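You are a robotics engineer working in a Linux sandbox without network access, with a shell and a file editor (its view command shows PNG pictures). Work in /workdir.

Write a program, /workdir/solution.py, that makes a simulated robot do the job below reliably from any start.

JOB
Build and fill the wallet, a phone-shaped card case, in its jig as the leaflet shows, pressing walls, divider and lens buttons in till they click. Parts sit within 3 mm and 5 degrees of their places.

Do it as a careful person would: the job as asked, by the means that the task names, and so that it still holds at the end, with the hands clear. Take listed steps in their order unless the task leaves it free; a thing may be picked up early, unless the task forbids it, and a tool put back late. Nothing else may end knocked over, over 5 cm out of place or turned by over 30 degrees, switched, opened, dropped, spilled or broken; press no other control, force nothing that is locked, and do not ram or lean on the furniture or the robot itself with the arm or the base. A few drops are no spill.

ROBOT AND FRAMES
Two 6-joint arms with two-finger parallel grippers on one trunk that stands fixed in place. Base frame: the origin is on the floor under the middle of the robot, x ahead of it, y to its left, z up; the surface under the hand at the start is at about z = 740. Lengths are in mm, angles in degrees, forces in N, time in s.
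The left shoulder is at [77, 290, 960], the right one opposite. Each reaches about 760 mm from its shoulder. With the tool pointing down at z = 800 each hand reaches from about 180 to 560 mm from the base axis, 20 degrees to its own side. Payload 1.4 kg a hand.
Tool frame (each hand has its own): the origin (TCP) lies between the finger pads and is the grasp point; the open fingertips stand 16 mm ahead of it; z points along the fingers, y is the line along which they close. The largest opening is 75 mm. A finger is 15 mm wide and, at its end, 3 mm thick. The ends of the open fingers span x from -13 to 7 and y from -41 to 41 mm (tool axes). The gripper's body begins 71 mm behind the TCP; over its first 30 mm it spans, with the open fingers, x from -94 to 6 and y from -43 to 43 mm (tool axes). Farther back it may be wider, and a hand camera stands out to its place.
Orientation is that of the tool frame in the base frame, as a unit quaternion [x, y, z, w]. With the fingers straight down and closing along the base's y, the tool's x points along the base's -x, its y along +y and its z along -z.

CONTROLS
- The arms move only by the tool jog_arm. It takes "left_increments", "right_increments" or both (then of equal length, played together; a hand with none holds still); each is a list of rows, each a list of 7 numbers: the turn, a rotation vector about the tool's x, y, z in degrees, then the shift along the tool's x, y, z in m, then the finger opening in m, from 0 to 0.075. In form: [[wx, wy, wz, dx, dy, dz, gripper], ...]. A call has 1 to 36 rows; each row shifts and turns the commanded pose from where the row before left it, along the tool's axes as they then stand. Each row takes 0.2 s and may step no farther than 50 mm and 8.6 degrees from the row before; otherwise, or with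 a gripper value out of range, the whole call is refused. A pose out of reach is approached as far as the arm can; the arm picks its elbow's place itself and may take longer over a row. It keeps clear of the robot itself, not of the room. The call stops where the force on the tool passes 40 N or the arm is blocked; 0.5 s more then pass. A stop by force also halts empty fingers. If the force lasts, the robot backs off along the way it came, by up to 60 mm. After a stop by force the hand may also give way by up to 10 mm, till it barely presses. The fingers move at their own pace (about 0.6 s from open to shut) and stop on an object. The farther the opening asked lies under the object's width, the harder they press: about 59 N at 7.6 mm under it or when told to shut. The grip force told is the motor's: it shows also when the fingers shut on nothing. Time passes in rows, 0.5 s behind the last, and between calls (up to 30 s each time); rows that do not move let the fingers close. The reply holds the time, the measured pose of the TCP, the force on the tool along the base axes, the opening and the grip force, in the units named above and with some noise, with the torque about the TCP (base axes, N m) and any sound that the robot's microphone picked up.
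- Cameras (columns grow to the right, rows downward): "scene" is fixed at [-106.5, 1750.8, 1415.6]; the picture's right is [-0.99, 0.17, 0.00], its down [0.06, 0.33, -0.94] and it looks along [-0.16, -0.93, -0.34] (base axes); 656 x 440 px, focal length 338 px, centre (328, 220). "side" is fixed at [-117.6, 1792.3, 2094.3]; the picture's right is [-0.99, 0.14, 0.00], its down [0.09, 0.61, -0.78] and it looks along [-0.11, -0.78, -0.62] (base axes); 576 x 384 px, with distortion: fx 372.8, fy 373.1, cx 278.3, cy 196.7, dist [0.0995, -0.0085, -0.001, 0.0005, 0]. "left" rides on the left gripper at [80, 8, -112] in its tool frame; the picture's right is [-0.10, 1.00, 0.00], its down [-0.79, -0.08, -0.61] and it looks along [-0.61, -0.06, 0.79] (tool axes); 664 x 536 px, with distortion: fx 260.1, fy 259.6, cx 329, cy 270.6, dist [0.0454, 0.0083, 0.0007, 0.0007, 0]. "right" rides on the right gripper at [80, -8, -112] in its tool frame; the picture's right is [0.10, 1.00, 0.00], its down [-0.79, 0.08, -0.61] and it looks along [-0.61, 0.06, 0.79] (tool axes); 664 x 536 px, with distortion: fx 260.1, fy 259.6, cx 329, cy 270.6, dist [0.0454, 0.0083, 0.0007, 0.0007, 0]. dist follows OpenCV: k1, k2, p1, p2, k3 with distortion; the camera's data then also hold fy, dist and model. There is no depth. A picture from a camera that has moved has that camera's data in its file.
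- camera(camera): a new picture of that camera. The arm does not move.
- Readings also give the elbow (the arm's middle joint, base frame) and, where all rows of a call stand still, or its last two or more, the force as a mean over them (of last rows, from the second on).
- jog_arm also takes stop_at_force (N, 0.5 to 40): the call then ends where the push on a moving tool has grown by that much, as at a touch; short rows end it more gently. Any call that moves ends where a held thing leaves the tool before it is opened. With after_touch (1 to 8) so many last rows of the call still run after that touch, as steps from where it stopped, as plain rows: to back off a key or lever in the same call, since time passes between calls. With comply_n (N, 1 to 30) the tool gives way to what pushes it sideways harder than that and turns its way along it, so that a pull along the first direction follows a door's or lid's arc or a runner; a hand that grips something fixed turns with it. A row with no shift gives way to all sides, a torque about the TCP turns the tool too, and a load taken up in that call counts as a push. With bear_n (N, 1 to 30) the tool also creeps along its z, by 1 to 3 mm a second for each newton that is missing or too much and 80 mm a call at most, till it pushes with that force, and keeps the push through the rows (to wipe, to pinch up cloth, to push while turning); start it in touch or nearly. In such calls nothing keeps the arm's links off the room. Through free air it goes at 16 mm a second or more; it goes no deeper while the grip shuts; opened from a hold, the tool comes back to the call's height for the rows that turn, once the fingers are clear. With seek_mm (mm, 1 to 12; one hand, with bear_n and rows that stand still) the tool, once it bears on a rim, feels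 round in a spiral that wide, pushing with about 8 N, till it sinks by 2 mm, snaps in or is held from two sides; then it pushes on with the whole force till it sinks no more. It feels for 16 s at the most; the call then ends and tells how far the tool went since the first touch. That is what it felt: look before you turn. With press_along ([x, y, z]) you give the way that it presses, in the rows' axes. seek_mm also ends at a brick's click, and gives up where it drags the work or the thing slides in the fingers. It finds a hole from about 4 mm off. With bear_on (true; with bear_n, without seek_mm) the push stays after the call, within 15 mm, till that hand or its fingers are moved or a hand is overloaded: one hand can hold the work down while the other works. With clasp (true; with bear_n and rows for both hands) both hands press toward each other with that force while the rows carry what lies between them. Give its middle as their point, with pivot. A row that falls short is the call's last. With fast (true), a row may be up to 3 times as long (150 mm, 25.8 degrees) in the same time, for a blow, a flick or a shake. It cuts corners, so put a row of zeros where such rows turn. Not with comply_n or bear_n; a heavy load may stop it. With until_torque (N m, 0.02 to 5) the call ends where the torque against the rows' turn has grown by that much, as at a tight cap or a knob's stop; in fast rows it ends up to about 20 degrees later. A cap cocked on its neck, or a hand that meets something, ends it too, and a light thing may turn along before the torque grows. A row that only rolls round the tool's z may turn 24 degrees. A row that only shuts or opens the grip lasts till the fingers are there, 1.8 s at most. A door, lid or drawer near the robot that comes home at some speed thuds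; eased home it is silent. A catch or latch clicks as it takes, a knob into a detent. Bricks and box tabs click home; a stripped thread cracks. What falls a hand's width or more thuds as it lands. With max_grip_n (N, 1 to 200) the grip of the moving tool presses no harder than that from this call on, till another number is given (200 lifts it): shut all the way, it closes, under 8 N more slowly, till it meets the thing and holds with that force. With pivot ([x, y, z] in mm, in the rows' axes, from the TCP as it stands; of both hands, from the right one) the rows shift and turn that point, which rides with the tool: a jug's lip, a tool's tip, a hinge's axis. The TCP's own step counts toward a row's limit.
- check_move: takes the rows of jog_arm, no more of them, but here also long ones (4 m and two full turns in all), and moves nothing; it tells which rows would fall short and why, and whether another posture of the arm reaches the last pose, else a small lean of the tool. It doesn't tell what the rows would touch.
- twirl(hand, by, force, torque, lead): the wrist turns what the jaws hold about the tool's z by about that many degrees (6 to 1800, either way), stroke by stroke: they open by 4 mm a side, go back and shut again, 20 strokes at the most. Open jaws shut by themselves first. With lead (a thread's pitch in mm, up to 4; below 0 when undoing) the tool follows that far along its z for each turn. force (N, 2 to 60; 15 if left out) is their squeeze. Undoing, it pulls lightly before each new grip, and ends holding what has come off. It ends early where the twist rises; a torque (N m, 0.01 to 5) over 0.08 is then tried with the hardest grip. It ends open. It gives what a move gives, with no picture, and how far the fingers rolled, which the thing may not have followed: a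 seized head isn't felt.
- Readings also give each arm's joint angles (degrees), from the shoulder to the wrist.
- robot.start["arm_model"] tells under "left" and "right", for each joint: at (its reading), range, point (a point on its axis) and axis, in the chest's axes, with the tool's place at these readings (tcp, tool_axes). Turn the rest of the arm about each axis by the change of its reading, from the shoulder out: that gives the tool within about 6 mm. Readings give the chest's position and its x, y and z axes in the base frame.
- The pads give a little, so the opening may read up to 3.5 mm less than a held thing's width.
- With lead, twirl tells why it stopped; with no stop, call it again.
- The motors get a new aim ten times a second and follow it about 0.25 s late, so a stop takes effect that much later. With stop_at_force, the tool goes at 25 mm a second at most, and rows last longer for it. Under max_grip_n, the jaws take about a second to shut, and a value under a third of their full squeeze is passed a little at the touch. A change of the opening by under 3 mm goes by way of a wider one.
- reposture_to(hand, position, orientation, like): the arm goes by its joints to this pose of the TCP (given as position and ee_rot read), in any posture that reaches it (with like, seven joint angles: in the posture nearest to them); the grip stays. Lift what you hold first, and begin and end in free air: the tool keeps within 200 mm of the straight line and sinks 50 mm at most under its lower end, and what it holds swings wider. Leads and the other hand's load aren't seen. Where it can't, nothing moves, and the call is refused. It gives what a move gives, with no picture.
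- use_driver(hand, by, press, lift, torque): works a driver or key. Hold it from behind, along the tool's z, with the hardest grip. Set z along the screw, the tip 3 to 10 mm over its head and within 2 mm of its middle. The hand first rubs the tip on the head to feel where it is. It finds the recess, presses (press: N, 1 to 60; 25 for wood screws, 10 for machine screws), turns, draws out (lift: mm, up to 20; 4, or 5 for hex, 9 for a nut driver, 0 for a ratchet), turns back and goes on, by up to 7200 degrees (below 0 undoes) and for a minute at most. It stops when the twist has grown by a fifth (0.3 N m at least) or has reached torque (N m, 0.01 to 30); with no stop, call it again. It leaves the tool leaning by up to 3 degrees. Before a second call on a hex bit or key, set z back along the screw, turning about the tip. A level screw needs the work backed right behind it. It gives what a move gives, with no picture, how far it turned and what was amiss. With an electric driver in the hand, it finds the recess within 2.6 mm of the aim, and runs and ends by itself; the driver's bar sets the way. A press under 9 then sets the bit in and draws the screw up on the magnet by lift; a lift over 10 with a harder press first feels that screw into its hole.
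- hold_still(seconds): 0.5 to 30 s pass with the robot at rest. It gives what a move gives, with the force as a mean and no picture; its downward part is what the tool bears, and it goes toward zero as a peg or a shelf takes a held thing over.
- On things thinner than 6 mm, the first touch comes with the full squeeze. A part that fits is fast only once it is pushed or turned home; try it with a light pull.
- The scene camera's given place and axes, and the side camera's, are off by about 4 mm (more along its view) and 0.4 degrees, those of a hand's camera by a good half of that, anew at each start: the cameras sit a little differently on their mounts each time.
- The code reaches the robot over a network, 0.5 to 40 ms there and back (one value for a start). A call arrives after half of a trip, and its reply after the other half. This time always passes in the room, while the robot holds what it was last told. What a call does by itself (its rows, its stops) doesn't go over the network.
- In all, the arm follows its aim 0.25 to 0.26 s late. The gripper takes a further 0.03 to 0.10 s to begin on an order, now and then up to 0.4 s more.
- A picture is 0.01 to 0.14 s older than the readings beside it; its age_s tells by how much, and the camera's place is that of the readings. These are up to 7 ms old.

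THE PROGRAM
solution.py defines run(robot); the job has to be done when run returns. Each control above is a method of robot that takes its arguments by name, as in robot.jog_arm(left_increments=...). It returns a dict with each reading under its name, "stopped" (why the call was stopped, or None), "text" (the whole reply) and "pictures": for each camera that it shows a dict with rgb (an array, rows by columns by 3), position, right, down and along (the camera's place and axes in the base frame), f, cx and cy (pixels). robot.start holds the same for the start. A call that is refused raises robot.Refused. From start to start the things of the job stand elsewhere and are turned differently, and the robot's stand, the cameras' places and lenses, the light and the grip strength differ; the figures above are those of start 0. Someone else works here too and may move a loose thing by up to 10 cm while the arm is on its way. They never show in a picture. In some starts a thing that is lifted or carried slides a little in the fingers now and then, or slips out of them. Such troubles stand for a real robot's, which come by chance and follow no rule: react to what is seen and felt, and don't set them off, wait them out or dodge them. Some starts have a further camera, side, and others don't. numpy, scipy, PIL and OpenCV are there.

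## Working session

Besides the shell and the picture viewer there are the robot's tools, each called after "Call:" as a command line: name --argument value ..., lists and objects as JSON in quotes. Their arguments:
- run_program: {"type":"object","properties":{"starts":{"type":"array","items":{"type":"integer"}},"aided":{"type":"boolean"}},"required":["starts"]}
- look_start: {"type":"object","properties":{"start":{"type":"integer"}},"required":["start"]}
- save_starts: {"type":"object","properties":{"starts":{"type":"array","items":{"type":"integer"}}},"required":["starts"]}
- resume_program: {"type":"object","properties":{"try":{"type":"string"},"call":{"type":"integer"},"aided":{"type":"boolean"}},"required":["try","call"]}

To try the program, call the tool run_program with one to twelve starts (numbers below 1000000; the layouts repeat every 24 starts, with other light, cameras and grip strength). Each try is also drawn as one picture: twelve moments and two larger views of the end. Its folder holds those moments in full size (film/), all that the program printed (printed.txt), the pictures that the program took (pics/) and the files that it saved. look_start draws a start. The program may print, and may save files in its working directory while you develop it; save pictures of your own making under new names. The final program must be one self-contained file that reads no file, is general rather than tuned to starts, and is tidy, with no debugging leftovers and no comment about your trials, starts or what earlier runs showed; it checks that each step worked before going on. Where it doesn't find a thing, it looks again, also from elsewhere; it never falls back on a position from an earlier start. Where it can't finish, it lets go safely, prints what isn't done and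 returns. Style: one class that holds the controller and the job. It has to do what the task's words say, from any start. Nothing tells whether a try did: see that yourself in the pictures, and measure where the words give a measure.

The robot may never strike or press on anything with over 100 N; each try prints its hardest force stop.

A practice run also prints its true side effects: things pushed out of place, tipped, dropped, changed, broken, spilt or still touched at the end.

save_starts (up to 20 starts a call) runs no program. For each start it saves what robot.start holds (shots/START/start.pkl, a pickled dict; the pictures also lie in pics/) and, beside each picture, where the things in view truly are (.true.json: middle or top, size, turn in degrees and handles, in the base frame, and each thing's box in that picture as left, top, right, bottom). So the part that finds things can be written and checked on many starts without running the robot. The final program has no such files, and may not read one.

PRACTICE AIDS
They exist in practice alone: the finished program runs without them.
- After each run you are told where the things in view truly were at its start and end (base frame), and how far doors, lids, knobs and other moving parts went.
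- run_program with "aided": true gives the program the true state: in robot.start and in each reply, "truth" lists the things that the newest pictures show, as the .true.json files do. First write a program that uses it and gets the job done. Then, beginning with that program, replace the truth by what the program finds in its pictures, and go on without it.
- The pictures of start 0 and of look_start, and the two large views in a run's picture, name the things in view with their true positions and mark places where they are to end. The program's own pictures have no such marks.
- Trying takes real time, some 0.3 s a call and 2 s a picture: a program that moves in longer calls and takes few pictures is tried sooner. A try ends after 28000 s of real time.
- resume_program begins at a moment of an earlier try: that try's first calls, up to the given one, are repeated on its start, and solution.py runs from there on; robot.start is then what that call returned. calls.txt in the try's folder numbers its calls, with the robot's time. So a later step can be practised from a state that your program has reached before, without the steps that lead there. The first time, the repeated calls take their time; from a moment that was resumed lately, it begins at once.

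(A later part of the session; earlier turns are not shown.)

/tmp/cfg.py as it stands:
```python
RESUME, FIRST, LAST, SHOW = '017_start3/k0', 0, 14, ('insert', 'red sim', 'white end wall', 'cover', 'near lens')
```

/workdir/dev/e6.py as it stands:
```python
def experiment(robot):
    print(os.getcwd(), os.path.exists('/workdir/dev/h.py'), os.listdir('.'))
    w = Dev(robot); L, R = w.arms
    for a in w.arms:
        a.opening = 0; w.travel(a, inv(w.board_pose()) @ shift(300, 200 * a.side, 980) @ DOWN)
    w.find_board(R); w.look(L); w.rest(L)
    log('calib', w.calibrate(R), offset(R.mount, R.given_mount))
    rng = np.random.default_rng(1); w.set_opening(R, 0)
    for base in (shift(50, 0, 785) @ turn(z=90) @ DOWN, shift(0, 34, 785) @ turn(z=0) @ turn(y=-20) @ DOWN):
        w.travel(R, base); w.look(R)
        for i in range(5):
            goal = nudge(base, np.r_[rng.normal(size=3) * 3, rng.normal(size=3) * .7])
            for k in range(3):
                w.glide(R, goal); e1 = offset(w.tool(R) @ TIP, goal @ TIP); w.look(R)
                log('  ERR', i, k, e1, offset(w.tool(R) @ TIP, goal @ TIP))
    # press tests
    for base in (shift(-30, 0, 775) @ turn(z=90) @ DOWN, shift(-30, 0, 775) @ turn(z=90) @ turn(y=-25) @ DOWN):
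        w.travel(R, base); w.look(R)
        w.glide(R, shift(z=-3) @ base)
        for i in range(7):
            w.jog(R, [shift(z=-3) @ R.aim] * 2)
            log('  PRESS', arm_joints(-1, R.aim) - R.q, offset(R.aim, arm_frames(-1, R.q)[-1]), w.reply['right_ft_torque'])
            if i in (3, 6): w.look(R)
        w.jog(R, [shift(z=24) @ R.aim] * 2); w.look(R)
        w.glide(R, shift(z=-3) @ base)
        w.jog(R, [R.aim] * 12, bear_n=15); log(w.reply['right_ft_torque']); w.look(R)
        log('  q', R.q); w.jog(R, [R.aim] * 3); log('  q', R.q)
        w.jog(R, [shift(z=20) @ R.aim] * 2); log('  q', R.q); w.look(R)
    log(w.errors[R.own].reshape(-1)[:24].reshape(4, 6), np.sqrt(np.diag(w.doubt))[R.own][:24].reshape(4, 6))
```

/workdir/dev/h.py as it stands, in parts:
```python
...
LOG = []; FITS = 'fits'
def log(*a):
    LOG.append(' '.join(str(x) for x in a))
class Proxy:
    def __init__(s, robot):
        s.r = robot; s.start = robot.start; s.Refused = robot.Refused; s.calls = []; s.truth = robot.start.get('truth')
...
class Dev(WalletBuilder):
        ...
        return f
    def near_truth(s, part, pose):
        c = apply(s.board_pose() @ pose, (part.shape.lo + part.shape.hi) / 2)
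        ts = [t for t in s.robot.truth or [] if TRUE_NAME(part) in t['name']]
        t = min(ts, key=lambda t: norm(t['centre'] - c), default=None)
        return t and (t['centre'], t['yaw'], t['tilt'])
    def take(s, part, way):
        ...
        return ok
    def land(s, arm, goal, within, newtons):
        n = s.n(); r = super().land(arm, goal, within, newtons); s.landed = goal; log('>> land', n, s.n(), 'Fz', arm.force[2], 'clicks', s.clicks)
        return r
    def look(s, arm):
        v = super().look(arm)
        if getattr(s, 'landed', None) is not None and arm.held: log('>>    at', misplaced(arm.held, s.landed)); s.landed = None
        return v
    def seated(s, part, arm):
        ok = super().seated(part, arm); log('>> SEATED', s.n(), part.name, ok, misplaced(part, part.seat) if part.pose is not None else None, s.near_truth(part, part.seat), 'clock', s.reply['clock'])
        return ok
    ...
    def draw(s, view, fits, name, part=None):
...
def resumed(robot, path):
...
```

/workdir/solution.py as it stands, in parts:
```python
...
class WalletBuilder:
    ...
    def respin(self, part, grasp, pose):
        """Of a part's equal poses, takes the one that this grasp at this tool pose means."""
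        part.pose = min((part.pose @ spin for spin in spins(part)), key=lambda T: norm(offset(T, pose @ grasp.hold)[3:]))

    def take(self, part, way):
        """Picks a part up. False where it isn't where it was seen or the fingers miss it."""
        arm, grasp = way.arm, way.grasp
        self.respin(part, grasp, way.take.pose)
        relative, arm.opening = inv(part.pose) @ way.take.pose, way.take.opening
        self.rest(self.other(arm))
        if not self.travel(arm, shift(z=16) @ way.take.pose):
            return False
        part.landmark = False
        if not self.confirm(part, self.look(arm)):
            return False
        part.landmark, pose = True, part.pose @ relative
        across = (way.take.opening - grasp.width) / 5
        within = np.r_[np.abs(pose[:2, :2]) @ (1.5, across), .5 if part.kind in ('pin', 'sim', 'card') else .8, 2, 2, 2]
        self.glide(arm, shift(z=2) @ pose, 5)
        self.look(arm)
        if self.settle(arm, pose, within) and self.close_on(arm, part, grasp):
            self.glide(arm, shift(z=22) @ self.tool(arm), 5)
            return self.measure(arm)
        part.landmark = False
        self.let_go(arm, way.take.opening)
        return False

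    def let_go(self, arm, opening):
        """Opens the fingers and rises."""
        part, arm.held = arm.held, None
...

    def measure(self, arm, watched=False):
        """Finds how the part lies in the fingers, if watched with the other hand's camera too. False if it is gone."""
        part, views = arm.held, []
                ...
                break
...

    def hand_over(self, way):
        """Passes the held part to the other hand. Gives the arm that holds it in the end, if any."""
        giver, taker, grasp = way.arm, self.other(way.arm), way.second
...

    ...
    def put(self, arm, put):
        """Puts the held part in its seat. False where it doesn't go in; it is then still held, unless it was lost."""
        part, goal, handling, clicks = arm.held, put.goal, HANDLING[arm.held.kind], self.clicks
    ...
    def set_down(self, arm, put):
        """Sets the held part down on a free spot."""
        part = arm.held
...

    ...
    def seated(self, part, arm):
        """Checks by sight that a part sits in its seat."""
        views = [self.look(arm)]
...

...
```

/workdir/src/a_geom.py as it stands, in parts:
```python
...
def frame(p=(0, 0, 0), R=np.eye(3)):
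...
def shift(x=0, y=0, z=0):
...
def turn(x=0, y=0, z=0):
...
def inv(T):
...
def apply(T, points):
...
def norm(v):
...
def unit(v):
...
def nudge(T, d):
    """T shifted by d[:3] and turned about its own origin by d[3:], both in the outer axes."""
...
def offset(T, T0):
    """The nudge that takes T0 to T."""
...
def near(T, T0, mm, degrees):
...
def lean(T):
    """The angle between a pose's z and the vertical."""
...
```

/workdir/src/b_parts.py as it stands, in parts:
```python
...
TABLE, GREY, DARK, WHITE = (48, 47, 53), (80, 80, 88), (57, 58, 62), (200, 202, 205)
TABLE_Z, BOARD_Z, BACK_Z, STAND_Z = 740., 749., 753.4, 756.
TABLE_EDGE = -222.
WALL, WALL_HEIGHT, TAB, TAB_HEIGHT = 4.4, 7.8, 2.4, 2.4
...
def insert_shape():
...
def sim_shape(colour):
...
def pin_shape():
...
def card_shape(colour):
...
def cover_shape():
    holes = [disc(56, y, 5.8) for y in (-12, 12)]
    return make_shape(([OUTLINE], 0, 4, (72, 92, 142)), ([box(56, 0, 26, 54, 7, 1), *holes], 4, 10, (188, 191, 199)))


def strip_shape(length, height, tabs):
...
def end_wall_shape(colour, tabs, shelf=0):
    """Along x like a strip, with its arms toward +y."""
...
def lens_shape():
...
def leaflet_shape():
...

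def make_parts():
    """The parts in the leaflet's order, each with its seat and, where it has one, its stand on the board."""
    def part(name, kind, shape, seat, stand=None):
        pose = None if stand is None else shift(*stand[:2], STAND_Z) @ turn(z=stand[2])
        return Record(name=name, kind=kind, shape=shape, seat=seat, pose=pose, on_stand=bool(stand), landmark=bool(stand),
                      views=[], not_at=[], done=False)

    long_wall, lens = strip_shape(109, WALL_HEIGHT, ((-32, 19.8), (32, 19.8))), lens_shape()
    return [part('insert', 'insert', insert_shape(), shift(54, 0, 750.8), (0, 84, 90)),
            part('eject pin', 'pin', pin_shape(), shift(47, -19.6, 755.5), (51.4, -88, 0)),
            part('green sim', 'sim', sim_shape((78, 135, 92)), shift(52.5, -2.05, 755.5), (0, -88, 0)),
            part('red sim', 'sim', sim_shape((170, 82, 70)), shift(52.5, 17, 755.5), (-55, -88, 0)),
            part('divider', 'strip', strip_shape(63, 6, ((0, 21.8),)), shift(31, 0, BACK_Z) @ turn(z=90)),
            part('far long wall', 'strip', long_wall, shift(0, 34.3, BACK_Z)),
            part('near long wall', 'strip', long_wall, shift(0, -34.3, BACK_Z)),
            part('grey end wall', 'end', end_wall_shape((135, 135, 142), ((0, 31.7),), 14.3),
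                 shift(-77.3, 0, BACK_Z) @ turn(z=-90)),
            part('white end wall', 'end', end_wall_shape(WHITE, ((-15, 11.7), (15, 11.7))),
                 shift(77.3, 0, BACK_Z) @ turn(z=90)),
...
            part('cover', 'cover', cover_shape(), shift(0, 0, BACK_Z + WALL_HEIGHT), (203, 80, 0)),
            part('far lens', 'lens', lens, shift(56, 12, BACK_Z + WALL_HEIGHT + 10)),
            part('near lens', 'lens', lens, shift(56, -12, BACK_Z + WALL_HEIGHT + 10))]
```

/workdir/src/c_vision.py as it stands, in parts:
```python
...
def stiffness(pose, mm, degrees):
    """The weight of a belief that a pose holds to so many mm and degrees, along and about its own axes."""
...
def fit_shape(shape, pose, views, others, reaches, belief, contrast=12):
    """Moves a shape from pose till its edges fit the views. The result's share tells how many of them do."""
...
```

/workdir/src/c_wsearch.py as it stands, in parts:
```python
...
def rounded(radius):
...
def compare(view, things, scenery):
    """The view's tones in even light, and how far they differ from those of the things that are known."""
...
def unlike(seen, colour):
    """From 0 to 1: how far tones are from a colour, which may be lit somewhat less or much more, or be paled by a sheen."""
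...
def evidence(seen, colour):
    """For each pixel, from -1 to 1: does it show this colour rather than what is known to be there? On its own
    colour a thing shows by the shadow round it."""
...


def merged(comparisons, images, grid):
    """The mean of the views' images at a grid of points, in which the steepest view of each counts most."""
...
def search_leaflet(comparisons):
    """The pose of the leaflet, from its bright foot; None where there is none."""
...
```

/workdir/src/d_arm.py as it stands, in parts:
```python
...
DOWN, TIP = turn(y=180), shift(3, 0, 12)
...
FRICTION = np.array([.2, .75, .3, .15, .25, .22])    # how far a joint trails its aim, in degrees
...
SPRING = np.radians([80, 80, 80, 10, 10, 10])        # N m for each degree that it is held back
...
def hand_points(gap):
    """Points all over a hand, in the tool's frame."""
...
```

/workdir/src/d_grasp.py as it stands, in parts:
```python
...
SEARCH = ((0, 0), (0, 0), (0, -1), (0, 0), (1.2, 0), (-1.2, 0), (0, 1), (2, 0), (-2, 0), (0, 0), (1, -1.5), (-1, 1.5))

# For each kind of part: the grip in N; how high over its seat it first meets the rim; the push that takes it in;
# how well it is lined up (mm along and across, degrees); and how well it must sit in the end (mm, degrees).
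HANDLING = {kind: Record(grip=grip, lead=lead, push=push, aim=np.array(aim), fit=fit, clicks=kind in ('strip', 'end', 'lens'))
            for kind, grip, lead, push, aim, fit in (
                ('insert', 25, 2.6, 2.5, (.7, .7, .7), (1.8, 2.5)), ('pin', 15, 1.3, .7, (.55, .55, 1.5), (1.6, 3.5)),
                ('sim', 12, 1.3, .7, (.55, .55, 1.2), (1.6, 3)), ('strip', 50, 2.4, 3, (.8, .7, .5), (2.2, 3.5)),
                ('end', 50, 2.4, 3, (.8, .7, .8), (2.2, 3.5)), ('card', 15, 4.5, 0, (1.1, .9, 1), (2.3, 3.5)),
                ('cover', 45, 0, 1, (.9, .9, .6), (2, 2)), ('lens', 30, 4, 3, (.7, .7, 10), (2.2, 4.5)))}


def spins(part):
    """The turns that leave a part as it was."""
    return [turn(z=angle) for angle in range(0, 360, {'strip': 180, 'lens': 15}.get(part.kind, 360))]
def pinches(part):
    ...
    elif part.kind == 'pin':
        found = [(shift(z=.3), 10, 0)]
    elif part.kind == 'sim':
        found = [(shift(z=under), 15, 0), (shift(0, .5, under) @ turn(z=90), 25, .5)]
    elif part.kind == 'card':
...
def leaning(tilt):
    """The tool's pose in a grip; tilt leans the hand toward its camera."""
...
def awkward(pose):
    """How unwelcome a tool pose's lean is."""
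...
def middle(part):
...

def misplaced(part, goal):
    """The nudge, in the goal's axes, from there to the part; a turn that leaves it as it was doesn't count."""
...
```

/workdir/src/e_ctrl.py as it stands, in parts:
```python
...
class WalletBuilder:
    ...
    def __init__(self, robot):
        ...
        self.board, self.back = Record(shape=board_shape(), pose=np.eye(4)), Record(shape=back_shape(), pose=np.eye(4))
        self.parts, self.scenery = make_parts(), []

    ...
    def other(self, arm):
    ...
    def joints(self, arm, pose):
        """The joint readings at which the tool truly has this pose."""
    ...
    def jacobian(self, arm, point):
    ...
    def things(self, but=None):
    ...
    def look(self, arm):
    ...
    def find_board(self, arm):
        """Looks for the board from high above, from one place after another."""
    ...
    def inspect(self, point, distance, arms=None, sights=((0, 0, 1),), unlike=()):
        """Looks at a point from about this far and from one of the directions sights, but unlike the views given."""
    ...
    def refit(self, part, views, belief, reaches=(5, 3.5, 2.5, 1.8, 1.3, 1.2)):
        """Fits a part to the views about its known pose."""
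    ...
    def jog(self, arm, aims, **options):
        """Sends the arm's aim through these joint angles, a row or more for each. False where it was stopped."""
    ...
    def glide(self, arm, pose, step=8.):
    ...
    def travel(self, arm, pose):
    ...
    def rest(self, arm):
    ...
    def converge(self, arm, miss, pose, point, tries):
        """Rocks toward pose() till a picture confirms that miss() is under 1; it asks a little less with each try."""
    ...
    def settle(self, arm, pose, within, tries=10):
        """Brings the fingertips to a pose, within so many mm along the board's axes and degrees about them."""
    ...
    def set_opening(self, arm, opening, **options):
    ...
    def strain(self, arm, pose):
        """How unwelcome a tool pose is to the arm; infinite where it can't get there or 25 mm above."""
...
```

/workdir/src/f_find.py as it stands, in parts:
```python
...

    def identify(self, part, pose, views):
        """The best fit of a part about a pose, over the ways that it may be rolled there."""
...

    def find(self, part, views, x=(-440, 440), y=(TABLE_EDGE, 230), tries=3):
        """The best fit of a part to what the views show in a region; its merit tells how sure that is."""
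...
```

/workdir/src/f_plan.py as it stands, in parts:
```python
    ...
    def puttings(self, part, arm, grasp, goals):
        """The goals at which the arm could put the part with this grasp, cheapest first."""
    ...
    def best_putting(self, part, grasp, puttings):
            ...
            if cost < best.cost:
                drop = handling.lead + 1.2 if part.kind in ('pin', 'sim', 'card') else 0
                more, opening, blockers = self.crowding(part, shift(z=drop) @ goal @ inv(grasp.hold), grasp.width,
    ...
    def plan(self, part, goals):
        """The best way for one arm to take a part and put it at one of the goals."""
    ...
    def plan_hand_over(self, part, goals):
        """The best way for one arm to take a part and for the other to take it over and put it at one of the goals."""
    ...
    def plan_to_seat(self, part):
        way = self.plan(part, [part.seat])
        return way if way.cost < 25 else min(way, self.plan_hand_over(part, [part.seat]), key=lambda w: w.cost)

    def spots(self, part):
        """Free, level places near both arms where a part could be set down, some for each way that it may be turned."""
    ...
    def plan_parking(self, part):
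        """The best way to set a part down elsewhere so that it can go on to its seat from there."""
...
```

View /tmp/a.png

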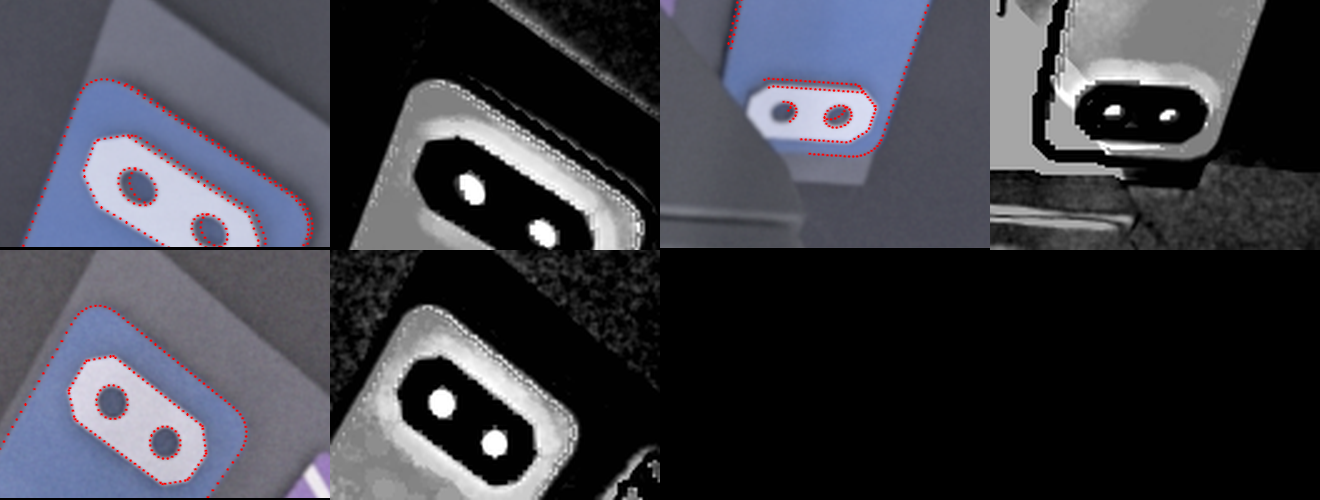

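```bash
cd /workdir && python3 - <<'E'
s=open('src/c_wsearch.py').read()
a=s.index('    """For each pixel, from -1 to 1'); b=s.index('def merged(')
s=s[:a]+'''    """For each pixel, from -1 to 1: does it show this colour rather than what is known to be there? White on
    white shows by the shadow round it."""
    wrong, shadow = unlike(seen.tones, colour), 0
    if min(colour) > 180:
        shadow = cv2.dilate(seen.shadow, rounded(4)) * (1 - unlike(seen.expected, colour))
    return seen.new * (1 - .7 * wrong) + (1 - seen.new) * (.6 * shadow - wrong)


'''+s[b:]
open('src/c_wsearch.py','w').write(s)
s=open('src/b_parts.py').read()
s=s.replace("""4, 10, (188, 191, 199)))""","""4, 10, (188, 191, 199)),
                      (holes, 4, 4.05, (56, 64, 94)))""")
open('src/b_parts.py','w').write(s)
E
(OMP_NUM_THREADS=1 python3 -W ignore dev/det.py "[8,11,1]" > /tmp/o1 2>&1 &  OMP_NUM_THREADS=1 python3 -W ignore dev/det.py "[23,4,12]" >/tmp/o2 2>&1; wait; cat /tmp/o1 /tmp/o2 | cut -d'|' -f5-)
```

```text
 d 0.79/0.90 2 17/17| l 0.73/0.63 0 2/0| l 0.38/0.77 129 129/63|[249. -65. 746.] 64s
 d 0.89/0.92 4 15/0| l 0.93/0.81 0 2/0| l 0.37/0.75 7 123/59| 64s
 d 0.77/0.90 1 8/0| l 0.78/0.78 1 6/0| l 0.71/0.70 2 12/0| 58s
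 d 0.90/0.94 0 1/0| l 0.52/0.69 3 1/0| l 0.50/0.73 0 87/92| 63s
 d 0.29/0.88 1 3/0| l 0.92/0.67 1 1/0| l 0.77/0.70 3 56/0| 64s
 d 0.96/0.83 1 92/90| l 0.84/0.85 0 2/0| l 0.77/0.76 1 10/0| 57s
```

```bash
cd /workdir && grep '^>>' runs/018_start3/log.txt | grep -v identify | sed 's/  */ /g; s/\[ /[/g; s/ \]/]/g; s/^>> //' | cut -c1-125 | awk 'NR<=75'
```

```text
TAKE 34 insert right cost 5.7 open 49 45 grip [0. 0. 3.3] tilt 8 
measure 49 True False changed [-0.68 -0.01 -0.25 -0.63 0.15 0.2]
took 49 True gap 35.4 [-0.79 -0.01 -0.74 -0.63 0.1 0.2]
measure 51 True False changed [0.11 0.03 -0.08 -0.32 0.04 0.09]
land 51 56 Fz 3.0 clicks 0
at [-0.48 0.8 -0.26 0.11 0.04 0.22]
land 58 62 Fz 2.3 clicks 0
at [0.69 -0.27 -1.63 -0.09 -0.14 -0.02]
SEATED 67 insert True [-0.49 -1.04 1.37 -1.77 0.91 0.78] ([375.0, -98.0, 754.0], -90.0, 0) clock 109.5
TAKE 79 eject pin right cost 2.8 open 23 19 grip [0. 0. 0.3] tilt 0 
took 88 False gap 23.0 
FAILED eject pin
TAKE 92 green sim right cost 6.6 open 38 34 grip [0. 0.5 -1.] tilt 0 
measure 101 True False changed [0.59 -0.03 -0.02 -0. -0.14 0.01]
took 101 True gap 24.4 [1.75 -0.03 -0.04 -0. -0.09 0.01]
measure 103 True False changed [-0.13 0. -0.01 0.04 0. -0.07]
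land 103 106 Fz 0.7 clicks 0
at [-0.76 0.29 0.27 0.15 0.09 0.05]
land 108 117 Fz 1.1 clicks 0
at [-0.19 0.94 0.61 0.15 0.18 -0.1]
land 119 125 Fz 1.2 clicks 0
at [-1.27 2.44 1.64 0.51 0.31 -0.1]
measure 128 True False changed [-0.1 -0.04 0.03 0.03 0.11 -0.06]
land 128 135 Fz 1.1 clicks 0
at [-0.7 0.7 0.13 0.3 0.15 0.09]
land 137 141 Fz 2.8 clicks 0
at [-1.2 1.7 0.15 0.37 0.21 -0.05]
land 143 147 Fz 1.6 clicks 0
at [-0.2 0.81 0.22 0.2 0.04 -0.06]
measure 150 True False changed [0.03 -0.05 0.03 0.01 0.1 -0.03]
land 150 152 Fz 0.5 clicks 0
at [-1.18 2.27 3.09 0.57 0.27 -0.01]
land 154 158 Fz 0.9 clicks 0
at [0.37 -0.22 0.24 -0.04 0.07 -0.14]
SEATED 162 green sim True [0.01 0.87 0.06 0.09 0.05 0.2] ([373.0, -97.0, 756.0], -90.0, 0) clock 247.1
TAKE 162 red sim right cost 6.4 open 28 24 grip [0. 0. -1.] tilt 8 
measure 171 True False changed [0.38 -0.03 -0.01 -0.03 -0.04 0.]
took 171 True gap 14.2 [-0.66 -0.03 0.63 -0.03 0.01 0.]
measure 173 True False changed [-0.14 0.02 -0.02 -0. 0.05 -0.01]
land 173 180 Fz -0.2 clicks 0
at [0.23 0.36 0.23 0.08 -0.09 -0.13]
SEATED 184 red sim True [-0.99 0.2 0.14 -0.21 -0.23 2.3] ([392.0, -98.0, 757.0], -90.0, 4) clock 277.2
FAILED divider
TAKE 205 far long wall right cost 6.7 open 17 13 grip [0. 0. 2.4] tilt 8 
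measure 224 True False changed [0. 0. 0. 0. 0. 0.]
took 224 True gap 3.5 [-0.5 0. -0.06 0. -0.03 0.]
measure 228 True True changed [0.83 -0.01 -1.07 0.1 -0.41 0.25]
land 228 231 Fz 4.3 clicks 0
at [1.05 -1.64 -0.29 -0.21 -0.23 -0.27]
land 233 235 Fz 0.3 clicks 0
at [3.87 -1.99 1.58 -0.37 -1.03 -0.21]
land 237 242 Fz 2.6 clicks 1
at [0.23 0.88 -2.24 0.14 -0.2 0.]
SEATED 248 far long wall True [-0.14 0.18 -0. -0.06 -0.02 -0.02] ([410.0, -45.0, 756.0], -90.0, 0) clock 404.0
TAKE 253 near long wall left cost 4.9 open 17 13 grip [0. 0. 2.4] tilt 0 
measure 263 True False changed [0.82 -0.1 -0.04 -0.04 -0.03 0.21]
took 263 True gap 3.5 [2.35 -0.1 0.44 -0.04 0.08 0.21]
measure 267 True True changed [-0.33 0.04 0.76 -0.2 -0.84 -0.18]
land 267 270 Fz 1.8 clicks 1
at [-0.2 0.17 -1.59 -0.05 0.03 0.13]
SEATED 276 near long wall True [-0.15 0.35 0.01 0.17 0.1 0.23] ([341.0, -45.0, 756.0], -90.0, 0) clock 451.3
FAILED grey end wall
TAKE 287 white end wall right cost 9.6 open 17 13 grip [0. 0. 4.] tilt 8 
measure 298 True False changed [0.08 -0.05 -0.01 0.07 0.12 -0.22]
took 298 True gap 3.2 [-0.26 -0.05 -0.18 0.07 0.3 -0.22]
measure 302 True True changed [-0.49 0.04 0.54 0.72 -0.73 0.14]
land 302 313 Fz 2.1 clicks 3
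at [-0.2 -0.71 -1.66 -0.22 0.11 0.09]
SEATED 319 white end wall True [-0.26 -0.66 0.15 0.07 -0.03 -0.07] ([375.0, -113.0, 756.0], -90.0, 0) clock 544.6
TAKE 332 yellow card right cost 6.4 open 67 57 grip [0. 0. -1.] tilt 0 
measure 342 True False changed [0.05 -0.05 -0.11 0. 0.17 -0.05]
took 342 True gap 53.2 [-0.89 -0.05 0.26 0. 0.06 -0.05]
measure 344 True False changed [-0.1 -0.42 0.26 -0.23 -0.1 -0.39]
land 344 348 Fz 0.7 clicks 3
at [-0.17 0.44 -0.13 0.06 0.06 -0.24]
```

```bash
cd /workdir && python3 - <<'E'
s=open('src/b_parts.py').read()
a=s.index('def make_parts():')
s=s[:a]+'''def make_parts():
    """The parts in the leaflet's order, each with its seat, the part that this seat is on, and its stand on the board."""
    def part(name, kind, shape, seat, stand=None, host=None):
        pose = None if stand is None else shift(*stand[:2], STAND_Z) @ turn(z=stand[2])
        return Record(name=name, kind=kind, shape=shape, seat=seat, host=host, pose=pose, on_stand=bool(stand),
                      landmark=bool(stand), examined=False, last_place=None, not_at=[], clicked=False, done=False)

    long_wall, lens = strip_shape(109, WALL_HEIGHT, ((-32, 19.8), (32, 19.8))), lens_shape()
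    insert = part('insert', 'insert', insert_shape(), shift(53.8, 0, 750.8), (0, 84, 90))
    cover = part('cover', 'cover', cover_shape(), shift(0, 0, BACK_Z + WALL_HEIGHT), (203, 80, 0))
    return [insert,
            part('red sim', 'sim', sim_shape((170, 82, 70)), insert.seat @ shift(-1.5, 17, 4.7), (-55, -88, 0), insert),
            part('green sim', 'sim', sim_shape((78, 135, 92)), insert.seat @ shift(-1.5, -2.05, 4.7), (0, -88, 0), insert),
            part('eject pin', 'pin', pin_shape(), insert.seat @ shift(-7, -19.6, 4.7), (51.4, -88, 0), insert),
            part('divider', 'strip', strip_shape(63, 6, ((0, 21.8),)), shift(31, 0, BACK_Z) @ turn(z=90)),
            part('far long wall', 'strip', long_wall, shift(0, 34.3, BACK_Z)),
            part('near long wall', 'strip', long_wall, shift(0, -34.3, BACK_Z)),
            part('grey end wall', 'end', end_wall_shape((128, 129, 137), ((0, 31.7),), 14.3),
                 shift(-77.3, 0, BACK_Z) @ turn(z=-90)),
            part('white end wall', 'end', end_wall_shape(WHITE, ((-15, 11.7), (15, 11.7))),
                 shift(77.3, 0, BACK_Z) @ turn(z=90)),
            part('yellow card', 'card', card_shape((208, 180, 80)), shift(-17, 0, BACK_Z), (250, -92, 0)),
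            part('purple card', 'card', card_shape((112, 78, 148)), shift(-17, 0, BACK_Z + .8), (250, -12, 0)),
            cover,
            part('far lens', 'lens', lens, cover.seat @ shift(56, 12, 10), host=cover),
            part('near lens', 'lens', lens, cover.seat @ shift(56, -12, 10), host=cover)]
'''
open('src/b_parts.py','w').write(s)

s=open('src/d_grasp.py').read()
a=s.index("# For each kind of part"); b=s.index('def spins(')
s=s[:a]+'''# For each kind of part: the grip in N; how high over its seat it first meets the rim; the push that takes it in;
# how well it is lined up (mm along and across, degrees); and how well it must sit in the end (mm, degrees).
HANDLING = {kind: Record(grip=grip, lead=lead, push=push, aim=np.array(aim), fit=fit,
                         clicks=kind in ('strip', 'end', 'lens'), flat=kind in ('pin', 'sim', 'card'))
            for kind, grip, lead, push, aim, fit in (
                ('insert', 30, 2.6, 2.5, (.7, .7, .7), (1.6, 2.5)), ('pin', 18, 1.3, 1, (.7, .7, 2), (1.4, 4)),
                ('sim', 18, 1.3, 1, (.7, .7, 1.5), (1.4, 3)), ('strip', 50, 2.4, 3, (.8, .7, .5), (2.2, 3.5)),
                ('end', 50, 2.4, 3, (.8, .7, .8), (2.2, 3.5)), ('card', 20, 4.5, 0, (1.1, .9, 1), (2.3, 3.5)),
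                ('cover', 50, 0, 1.5, (.9, .9, .6), (1.8, 2)), ('lens', 35, 4, 3, (.7, .7, 10), (2.2, 4.5)))}


'''+s[b:]
s=s.replace("found = [(shift(z=.3), 10, 0)]","found = [(shift(z=under / 2), 10, 0)]")
s=s.replace("(shift(0, .5, under) @ turn(z=90), 25, .5)]","(shift(0, .5, under) @ turn(z=90), 25, 0)]")
s=s.replace('''def misplaced(part, goal):''','''def seat_of(part):
    """Where a part belongs, given where the part that bears it truly sits."""
    return part.host.pose @ inv(part.host.seat) @ part.seat if part.host and part.host.done else part.seat


def misplaced(part, goal):''')
open('src/d_grasp.py','w').write(s)

s=open('src/f_plan.py').read()
s=s.replace("drop = handling.lead + 1.2 if part.kind in ('pin', 'sim', 'card') else 0","drop = handling.lead + 1.2 if handling.flat else 0")
s=s.replace("""        way = self.plan(part, [part.seat])
        return way if way.cost < 25 else min(way, self.plan_hand_over(part, [part.seat]), key=lambda w: w.cost)""","""        way = self.plan(part, [seat_of(part)])
        return way if way.cost < 25 else min(way, self.plan_hand_over(part, [seat_of(part)]), key=lambda w: w.cost)""")
open('src/f_plan.py','w').write(s)

s=open('src/f_find.py').read()
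s+='''
    def survey(self):
        """Views of the whole table from above."""
        if not self.overview:
            self.overview = [self.inspect(np.array((x * side, y, 750.)), 280)
                             for side in (-1, 1) for x, y in ((90, -105), (280, -105), (280, 75), (90, 75))]
        return self.overview

    def take_stock(self):
        """Finds the leaflet and the parts that lie about, the large ones first."""
        views = [view for view in self.survey() if view and view.trust > .4]
        pose = search_leaflet([compare(view, self.things(), []) for view in views])
        self.scenery = [] if pose is None else [Record(shape=leaflet_shape(), pose=pose)]
        for part in sorted(self.parts, key=lambda part: (part.kind != 'end', -part.shape.hi[0])):
            if part.pose is None:
                fit = self.find(part, views)
                part.pose = fit.pose if fit.merit > .1 else None

    def lose(self, part):
        """Forgets where a part is."""
        part.last_place = part.last_place if part.pose is None else middle(part)
        part.pose, self.overview = None, []
        part.on_stand = part.landmark = part.examined = part.done = False

    def search(self, part):
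        """Looks for a part round the place where it was last known, then all over the table."""
        fit, place, part.last_place = Record(merit=0.), part.last_place, None
        if place is not None:
            views = [self.inspect(np.r_[place[:2] + (x, 0), 750], 260) for x in (-60, 60)]
            fit = self.find(part, views, place[0] + (-170, 170), np.maximum(place[1] + (-170, 170), TABLE_EDGE))
        if fit.merit < .45:
            fit = max(fit, self.find(part, self.survey()), key=lambda f: f.merit)
        part.pose = fit.pose if fit.merit > .05 else None

    def close_ups(self, place, distance=180):
        views = [self.inspect(place, distance)]
        return [view for view in views + [self.inspect(place, distance, unlike=[v for v in views if v])] if view and view.trust > .4]

    def examine(self, part):
        """Makes sure of a loose part's pose from two sides, close up."""
        for attempt in range(6):
            if part.on_stand or part.examined:
                return True
            if part.pose is None:
                self.search(part)
            if part.pose is None:
                self.overview, part.not_at = [], []
                continue
            place, reach = middle(part), np.array((-1, 1)) * (norm(part.shape.hi - part.shape.lo) / 2 + 30)
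            fit = self.find(part, self.close_ups(place), place[0] + reach, place[1] + reach)
            if fit.merit > .14:
                part.pose, part.examined, part.not_at = fit.pose, True, []
            else:
                if not part.not_at:
                    self.lose(part)
                part.pose, part.not_at = None, part.not_at + [place]
        return part.examined

    def confirm(self, part, view):
        """Checks in a new view that a part is where it was, and refines that."""
        free = ((2, 2, .1), (.2, .2, 3)) if part.on_stand else ((2, 2, .5), 1.5)
        fit = self.refit(part, [view], stiffness(frame(R=part.pose[:3, :3] if part.on_stand else np.eye(3)), *free))
        if fit.share < .4:
            self.lose(part)
            return False
        part.pose = fit.pose
        return True
'''
s=s.replace("tries=3):","tries=4):")
open('src/f_find.py','w').write(s)

s=open('src/e_ctrl.py').read()
s=s.replace("self.parts, self.scenery = make_parts(), []","self.parts, self.scenery, self.overview = make_parts(), [], []")
open('src/e_ctrl.py','w').write(s)
E
cat > src/g_job.py <<'E'

    # ------------------------------------------------------------ touching down

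    def descent(self, arm, hold):
        """How a frame on the tool moves for each mm that the shoulder alone lifts it, and the joint angles for that mm."""
        d = self.jacobian(arm, hold[:3, 3])[:, 1]
        return d / d[2], np.eye(6)[1] / d[2]

    def height(self, arm, hold, goal):
        return (self.tool(arm) @ hold)[2, 3] - goal[2, 3]

    def landing(self, arm, hold, goal):
        """How far a frame on the tool would be off a goal (in its axes) if the shoulder alone lowered it to that height."""
        pose = nudge(self.tool(arm) @ hold, -self.height(arm, hold, goal) * self.descent(arm, hold)[0])
        return offset(inv(goal) @ pose, np.eye(4))

    def land(self, arm, hold, goal, within, newtons):
        """Lines a frame on the tool up over a goal, lowers it there and presses. With only the shoulder moving, the
        other joints stay stuck and the tool keeps its course. Gives the aim that lifts it again."""
        within, point = np.r_[within[:2], 1, 1.5, 1.5, within[2]], hold[:3, 3]
        self.converge(arm, lambda: np.abs(self.landing(arm, hold, goal) / within).max() + 9 * (self.height(arm, hold, goal) > 8),
                      lambda: nudge(goal, 4 * self.descent(arm, hold)[0]) @ inv(hold), point, 12)
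        above, height, lift = arm.aim, self.height(arm, hold, goal), self.descent(arm, hold)[1]
        start = above - np.sign(lift) * FRICTION
        low, press = start - height * lift, self.push(arm, newtons, point)
        self.jog(arm, [start, start - height / 2 * lift, low, low + press / 2, low + press])
        for _ in range(4):
            if self.height(arm, hold, goal) > (.5 if newtons else 1.5) and arm.aim_known:
                self.jog(arm, [arm.aim - 1.6 * lift] * 2)
        return above + np.sign(lift) * (FRICTION + .3)

    def unload(self, arm):
        self.jog(arm, [arm.q + arm.lag] * 2)

    def rise(self, arm, mm=25):
        self.glide(arm, shift(z=mm) @ self.tool(arm), 5)

    # ------------------------------------------------------------ taking and putting

    def holding(self, arm, width):
        return width - 4 < arm.gap < width + 4 and arm.gap > 1.2

    def close_on(self, arm, part, grasp):
        """Shuts the fingers on a part, slowly. They centre and square it; the rest of its pose stays as it was."""
        self.set_opening(arm, 0, max_grip_n=6)
        for _ in range(4):
            if arm.gap > grasp.width + .5:
                self.set_opening(arm, 0)
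        d = offset(inv(self.tool(arm)) @ part.pose @ grasp.grip, grasp.hold @ grasp.grip)
        self.set_opening(arm, 0, max_grip_n=HANDLING[part.kind].grip)
        part.landmark = part.on_stand = part.examined = False
        self.overview = []
        if not self.holding(arm, grasp.width):
            return False
        arm.held, arm.grasp = part, grasp
        arm.hold = nudge(grasp.hold @ grasp.grip, d * (1, 0, 1, 0, 1, 0)) @ inv(grasp.grip)
        return True

    def respin(self, part, grasp, pose):
        """Of a part's equal poses, takes the one that this grasp at this tool pose means."""
        part.pose = min((part.pose @ spin for spin in spins(part)), key=lambda T: norm(offset(T, pose @ grasp.hold)[3:]))

    def take(self, part, way):
        """Picks a part up. False where it isn't where it was seen or the fingers miss it."""
        arm, grasp, flat = way.arm, way.grasp, HANDLING[part.kind].flat
        self.respin(part, grasp, way.take.pose)
        relative, arm.opening = inv(part.pose) @ way.take.pose, way.take.opening
        self.rest(self.other(arm))
        if not self.travel(arm, shift(z=18) @ way.take.pose):
            return False
        part.landmark = False
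        if not self.confirm(part, self.look(arm)):
            return False
        part.landmark, pose, across = True, part.pose @ relative, (way.take.opening - grasp.width) / 5
        self.glide(arm, shift(z=4) @ pose, 5)
        self.look(arm)
        if flat and not part.on_stand:
            tips = grasp.hold @ grasp.grip
            self.land(arm, tips, shift(z=-.3) @ pose @ tips, (1.5, across, 2), 2)
        else:
            self.settle(arm, pose, np.r_[np.abs(pose[:2, :2]) @ (1.5, across), .5 if flat else .8, 2, 2, 2])
        if near(self.tool(arm) @ TIP, pose @ TIP, 4.5, 6) and self.close_on(arm, part, grasp):
            self.rise(arm, 22)
            return self.measure(arm)
        part.landmark = part.examined = False
        self.let_go(arm, way.take.opening)
        return False

    def let_go(self, arm, opening):
        """Opens the fingers and rises."""
        part, arm.held = arm.held, None
        self.set_opening(arm, max(opening, arm.gap + 3.1))
        self.rise(arm)

    def still_held(self, arm):
        if not self.holding(arm, arm.grasp.width):
            part, arm.held = arm.held, None
            self.lose(part)
            self.set_opening(arm, 20)
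        return arm.held is not None

    def measure(self, arm, watched=False):
        """Finds how the part lies in the fingers, if watched with the other hand's camera too. False if it is gone."""
        part, views = arm.held, []
        if not self.still_held(arm):
            return False
        if watched:
            sights = [unit(self.tool(arm)[:3, 1] * side + (0, 0, .9)) for side in (-1, 1)]
            views = [self.inspect(middle(part), 230, [self.other(arm)], sights)]
        views = [view for view in views if view and view.trust > .4] + [self.look(arm)]
        axes, depth = frame(R=self.tool(arm)[:3, :3]), len(views) > 1
        belief = stiffness(axes, (1.5, .4, 1.5 if depth else .15), (.7, 3 if depth else .4, .7))
        fit = self.refit(part, views, belief, (4, 3, 2, 1.5, 1.2, 1.2))
        if fit.share < .5:
            fit = max([fit] + self.slipped(arm, views), key=lambda f: f.share - .1 * (f is not fit))
        if not self.still_held(arm):
            return False
        if fit.share > .4:
            part.pose, arm.hold = fit.pose, inv(self.tool(arm)) @ fit.pose
        return True

    def slipped(self, arm, views):
        """Fits of the held part from poses to which it may have slid or swung between the pads."""
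        part, tool = arm.held, self.tool(arm)
        belief = stiffness(frame(R=tool[:3, :3]), (4, .6, 3), (1.5, 6, 1.5))
        seeds = [tool @ TIP @ shift(x, 0, z) @ turn(y=swing) @ inv(TIP) @ arm.hold
                 for x, z, swing in itertools.product((-6, 0, 6), (0, 4), (-20, -8, 0, 8, 20))]
        return [fit_shape(part.shape, seed, views, self.things(part), (6, 4, 3, 2, 1.5, 1.2, 1.2), belief) for seed in seeds]

    def hand_over(self, way):
        """Passes the held part to the other hand. Gives the arm that holds it in the end, if any."""
        giver, taker, grasp = way.arm, self.other(way.arm), way.second
        part, taker.opening = giver.held, grasp.width + 14
        self.travel(giver, way.meeting @ inv(giver.hold))
        if not self.measure(giver):
            return None
        self.travel(taker, part.pose @ inv(grasp.hold) @ shift(z=-70))
        for back in (30, 0):
            views = [self.look(giver), self.look(taker)]
            fit = self.refit(part, views, stiffness(frame(R=self.tool(giver)[:3, :3]), (2, .7, 2), (1, 3, 1)))
            if fit.share < .4 or not self.still_held(giver):
                self.rest(taker)
                return giver if giver.held else None
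            part.pose, giver.hold = fit.pose, inv(self.tool(giver)) @ fit.pose
            self.glide(taker, part.pose @ inv(grasp.hold) @ shift(z=-back), 6)
        self.look(taker)
        self.settle(taker, part.pose @ inv(grasp.hold), np.array((1.2, 1.2, 1.2, 2, 2, 2)))
        giver.held = None
        if not self.close_on(taker, part, grasp):
            giver.held, taker.opening = part, grasp.width + 14
            giver, taker = taker, giver
        self.set_opening(giver, giver.gap + 14)
        self.glide(giver, self.tool(giver) @ shift(z=-60))
        self.rest(giver)
        return taker

    def fingers_below(self, arm):
        """How far the fingers reach below the held part's underside."""
        return max(0, -apply(inv(arm.hold), hand_points(arm.gap))[:, 2].min())

    def put(self, arm, put):
        """Puts the held part in its seat. False where it doesn't go in; it is then still held, unless it was lost."""
        part, handling, clicks = arm.held, HANDLING[arm.held.kind], self.clicks
        spin = inv(seat_of(part)) @ put.goal
        self.travel(arm, shift(z=handling.lead + 12) @ put.goal @ inv(arm.hold))
        for attempt in range(len(SEARCH)):
            if not (self.measure(arm, not handling.flat) if attempt % 3 == 0 else self.still_held(arm)):
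                return False
            goal, aside = seat_of(part) @ spin, SEARCH[attempt] if handling.clicks or part.kind == 'insert' else (0, 0)
            lead = handling.lead + (self.fingers_below(arm) if handling.flat and handling.push else 0)
            above = self.land(arm, arm.hold, goal @ shift(*aside, lead), handling.aim, handling.push)
            self.look(arm)
            miss = misplaced(part, goal)
            if handling.clicks:
                if self.clicks > clicks or (np.abs(miss[:2]).max() < 1.2 and miss[2] < lead - .4):
                    self.jog(arm, [arm.aim + self.push(arm, newtons, arm.hold[:3, 3]) for newtons in (2, 4, 6, 6)])
                good = part.clicked = self.clicks > clicks
            elif part.kind == 'insert':
                good = np.abs(miss[:2]).max() < 2 and miss[2] < lead - 1
            else:
                good = (np.abs(miss[[0, 1, 5]]) < (1 + attempt / 6) * handling.aim).all()
            if good and self.still_held(arm):
                if not handling.flat:
                    self.unload(arm)
                self.let_go(arm, put.opening)
                part.pose = goal
                return True
            self.jog(arm, [above] * 2)
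        self.rise(arm, 15)
        return False

    def set_down(self, arm, put):
        """Sets the held part down on a free spot."""
        part = arm.held
        self.travel(arm, shift(z=14) @ put.goal @ inv(arm.hold))
        if self.measure(arm):
            self.land(arm, arm.hold, shift(z=self.fingers_below(arm)) @ put.goal, (3, 3, 5), 1)
            self.unload(arm)
            self.let_go(arm, put.opening)
            part.pose = put.goal

    def lay_aside(self, arm):
        """Sets the held part down wherever that is easiest."""
        part, grasp = arm.held, Record(hold=arm.hold, width=arm.grasp.width)
        put = self.best_putting(part, grasp, self.puttings(part, arm, grasp, self.spots(part)))
        if put.cost < np.inf:
            self.set_down(arm, put)
        else:
            self.let_go(arm, arm.gap + 10)

    def rub(self, part, newtons, strokes):
        """Presses on a part with shut fingertips and draws them by each of the strokes (x, y)."""
        top = part.pose @ shift(0, 0, part.shape.hi[2]) @ (shift(56, 0, 0) if part.kind == 'cover' else np.eye(4))
        if part.kind == 'end':
            top = part.pose @ shift(0, 0, WALL_HEIGHT)
        options = []
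        for arm, angle, tilt in itertools.product(self.arms, range(0, 360, 30), (0, -15, 15, 30)):
            pose = shift(*top[:3, 3]) @ turn(z=angle) @ leaning(tilt)
            cost = awkward(pose) + self.strain(arm, pose) + np.abs(self.joints(arm, pose) - arm.q).max() / 40
            options.append((cost, arm, pose, inv(leaning(tilt))))
        _, arm, pose, tips = min(options, key=lambda option: option[0])
        arm.opening = 0.
        self.rest(self.other(arm))
        self.travel(arm, shift(z=10) @ pose)
        self.look(arm)
        self.land(arm, tips, pose @ tips, (1.5, 1.5, 5), newtons)
        pressing, to_joints = arm.aim, np.linalg.inv(self.jacobian(arm, tips[:3, 3]))
        for stroke in strokes:
            move = to_joints @ np.r_[stroke, 0, 0, 0, 0]
            drag = np.degrees(unit(np.array(stroke)) @ self.jacobian(arm, tips[:3, 3])[:2]) * .8 * newtons / 1000 / SPRING
            self.jog(arm, [pressing + share * (move + drag + np.tanh(move / .05) * FRICTION) for share in (.5, .75, 1, 1)])
        self.unload(arm)
        self.rise(arm)

    # ------------------------------------------------------------ the job

    def seated(self, part):
        """Checks by sight that a part sits in its seat."""
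        part.landmark, seat = False, seat_of(part)
        fit = self.refit(part, self.close_ups(middle(part), 160), stiffness(part.pose, (2, 2, 1), 4))
        if fit.share < .4:
            self.lose(part)
            return False
        part.pose = fit.pose
        (mm, degrees), miss = HANDLING[part.kind].fit, misplaced(part, seat)
        part.done = part.landmark = norm(miss[:3]) < mm and norm(miss[3:]) < degrees and part.clicked == HANDLING[part.kind].clicks
        if part.done and part.kind in ('insert', 'cover'):
            part.pose = seat @ shift(*miss[:2]) @ turn(z=miss[5])
        return part.done

    def ease_in(self, part):
        """Works a part that lies close to its seat into it."""
        miss = (seat_of(part)[:3, :3] @ misplaced(part, seat_of(part))[:3])[:2]
        if HANDLING[part.kind].clicks:
            clicks = self.clicks
            self.rub(part, 10, [])
            part.clicked |= self.clicks > clicks
        elif part.kind in ('card', 'cover'):
            self.rub(part, 2.5, [-miss])
        else:
            self.rub(part, 2, [-miss - unit(miss), (2, 0), (0, 2), (-2, 0), (0, -2)])

    def park(self, part):
        if self.examine(part):
            way = self.plan_parking(part)
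            if way.cost < np.inf and self.take(part, way):
                self.set_down(way.arm, way.put)

    def install(self, part):
        for attempt in range(10):
            if not self.examine(part):
                return False
            way = self.plan_to_seat(part)
            if way.cost == np.inf:
                self.park(part)
            elif way.take.blockers + way.put.blockers:
                self.park((way.take.blockers + way.put.blockers)[0])
            elif self.take(part, way):
                arm = self.hand_over(way) if way.second else way.arm
                if arm and (arm is not way.arm) == bool(way.second) and self.put(arm, way.put):
                    for _ in range(3):
                        if self.seated(part):
                            return True
                        if part.pose is not None:
                            self.ease_in(part)
                    if part.clicked:
                        return False
                elif arm and arm.held:
                    self.lay_aside(arm)
        return False

    def prepare(self):
        if not all(self.find_board(arm) for arm in self.arms):
            return False
        for arm in self.arms:
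            self.calibrate(arm)
        self.take_stock()
        return True

    def work(self):
        if not self.prepare():
            print('Not done: the parts board was not found.')
            return
        for part in self.parts:
            if not self.install(part):
                break
        for arm in self.arms:
            self.rest(arm)
        missing = [part.name for part in self.parts if not part.done]
        print('Not done: ' + ', '.join(missing) if missing else 'The wallet is built and filled.')
E
python3 - <<'E'
s=open('/workdir/dev/h.py').read()
a=s.index('    def identify('); b=s.index('    def near_truth(')
s=s[:a]+'''    def find(s, part, views, *a, **k):
        f = super().find(part, views, *a, **k)
        if not f.merit: log('>> find', s.n(), part.name, 'NONE'); return f
        c = apply(f.pose, (part.shape.lo + part.shape.hi) / 2)
        log('>> find', s.n(), part.name, len(views), '%.2f/%.2f' % (f.score, f.share), 'lean %.0f' % lean(f.pose), c.round(), s.near_truth(part, f.pose) or '')
        for v in sorted([v for v in views if v], key=lambda v: norm(v.pose[:3, 3] - c))[:2]: s.draw(v, [f], part.name, part)
        return f
    def lose(s, part): log('>> LOSE', s.n(), part.name); super().lose(part)
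    def rub(s, part, *a): log('>> RUB', s.n(), part.name, *a); super().rub(part, *a)
    def park(s, part): log('>> PARK', s.n(), part.name); super().park(part)
    def lay_aside(s, arm): log('>> ASIDE', s.n()); super().lay_aside(arm)
    def hand_over(s, way): log('>> HANDOVER', s.n()); r = super().hand_over(way); log('>> handed', s.n(), r and r.name); return r
    def calibrate(s, arm): r = super().calibrate(arm); log('>> calib', s.n(), r, offset(arm.mount, arm.given_mount)); return r
'''+s[b:]
s=s.replace("return t and (t['centre'], t['yaw'], t['tilt'])","return t and (t['centre'], t['yaw'], t['tilt'])")
s=s.replace('''    def land(s, arm, goal, within, newtons):
        n = s.n(); r = super().land(arm, goal, within, newtons); s.landed = goal;''','''    def land(s, arm, hold, goal, within, newtons):
        n = s.n(); r = super().land(arm, hold, goal, within, newtons); s.landed = goal;''')
s=s.replace("log('>>    at', misplaced(arm.held, s.landed)); s.landed = None","log('>>    at', misplaced(arm.held, s.landed))\n        s.landed = None")
s=s.replace("def seated(s, part, arm):\n        ok = super().seated(part, arm); log('>> SEATED', s.n(), part.name, ok, misplaced(part, part.seat)","def seated(s, part):\n        ok = super().seated(part); log('>> SEATED', s.n(), part.name, ok, misplaced(part, seat_of(part))")
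s=s.replace("s.near_truth(part, part.seat), 'clock'","s.near_truth(part, part.seat) or '', 'clock'")
s=s.replace("def log(*a):\n    LOG.append(' '.join(str(x) for x in a))","def log(*a):\n    LOG.append(' '.join(str(x) for x in a))\n    with open('live.txt', 'a') as f: f.write(LOG[-1] + '\\n')")
open('/workdir/dev/h.py','w').write(s)
E
cat > dev/full.py <<'E'
def experiment(robot):
    if not RESUME: return Dev(robot).work()
    w = resumed(robot, RESUME)
    for part in w.parts[FIRST:LAST]:
        if not w.install(part): log('>> FAILED', part.name); break
E
cat > dev/show.sh <<'E'
#!/bin/bash
# usage: dev/show.sh RUNPREFIX PATTERN [width]
for d in /workdir/runs/$1*; do echo "== $(basename $d)"; grep -E "$2" $d/live.txt | sed 's/  */ /g; s/\[ /[/g; s/ \]/]/g; s/^>> //; s/\.0,/,/g' | cut -c1-${3:-130}; done
E
chmod +x dev/show.sh; echo "RESUME, FIRST, LAST = None, 0, 14" > /tmp/cfg.py; dev/mk.sh dev/full.py /tmp/cfg.py
```

```text
1913 solution.py
```

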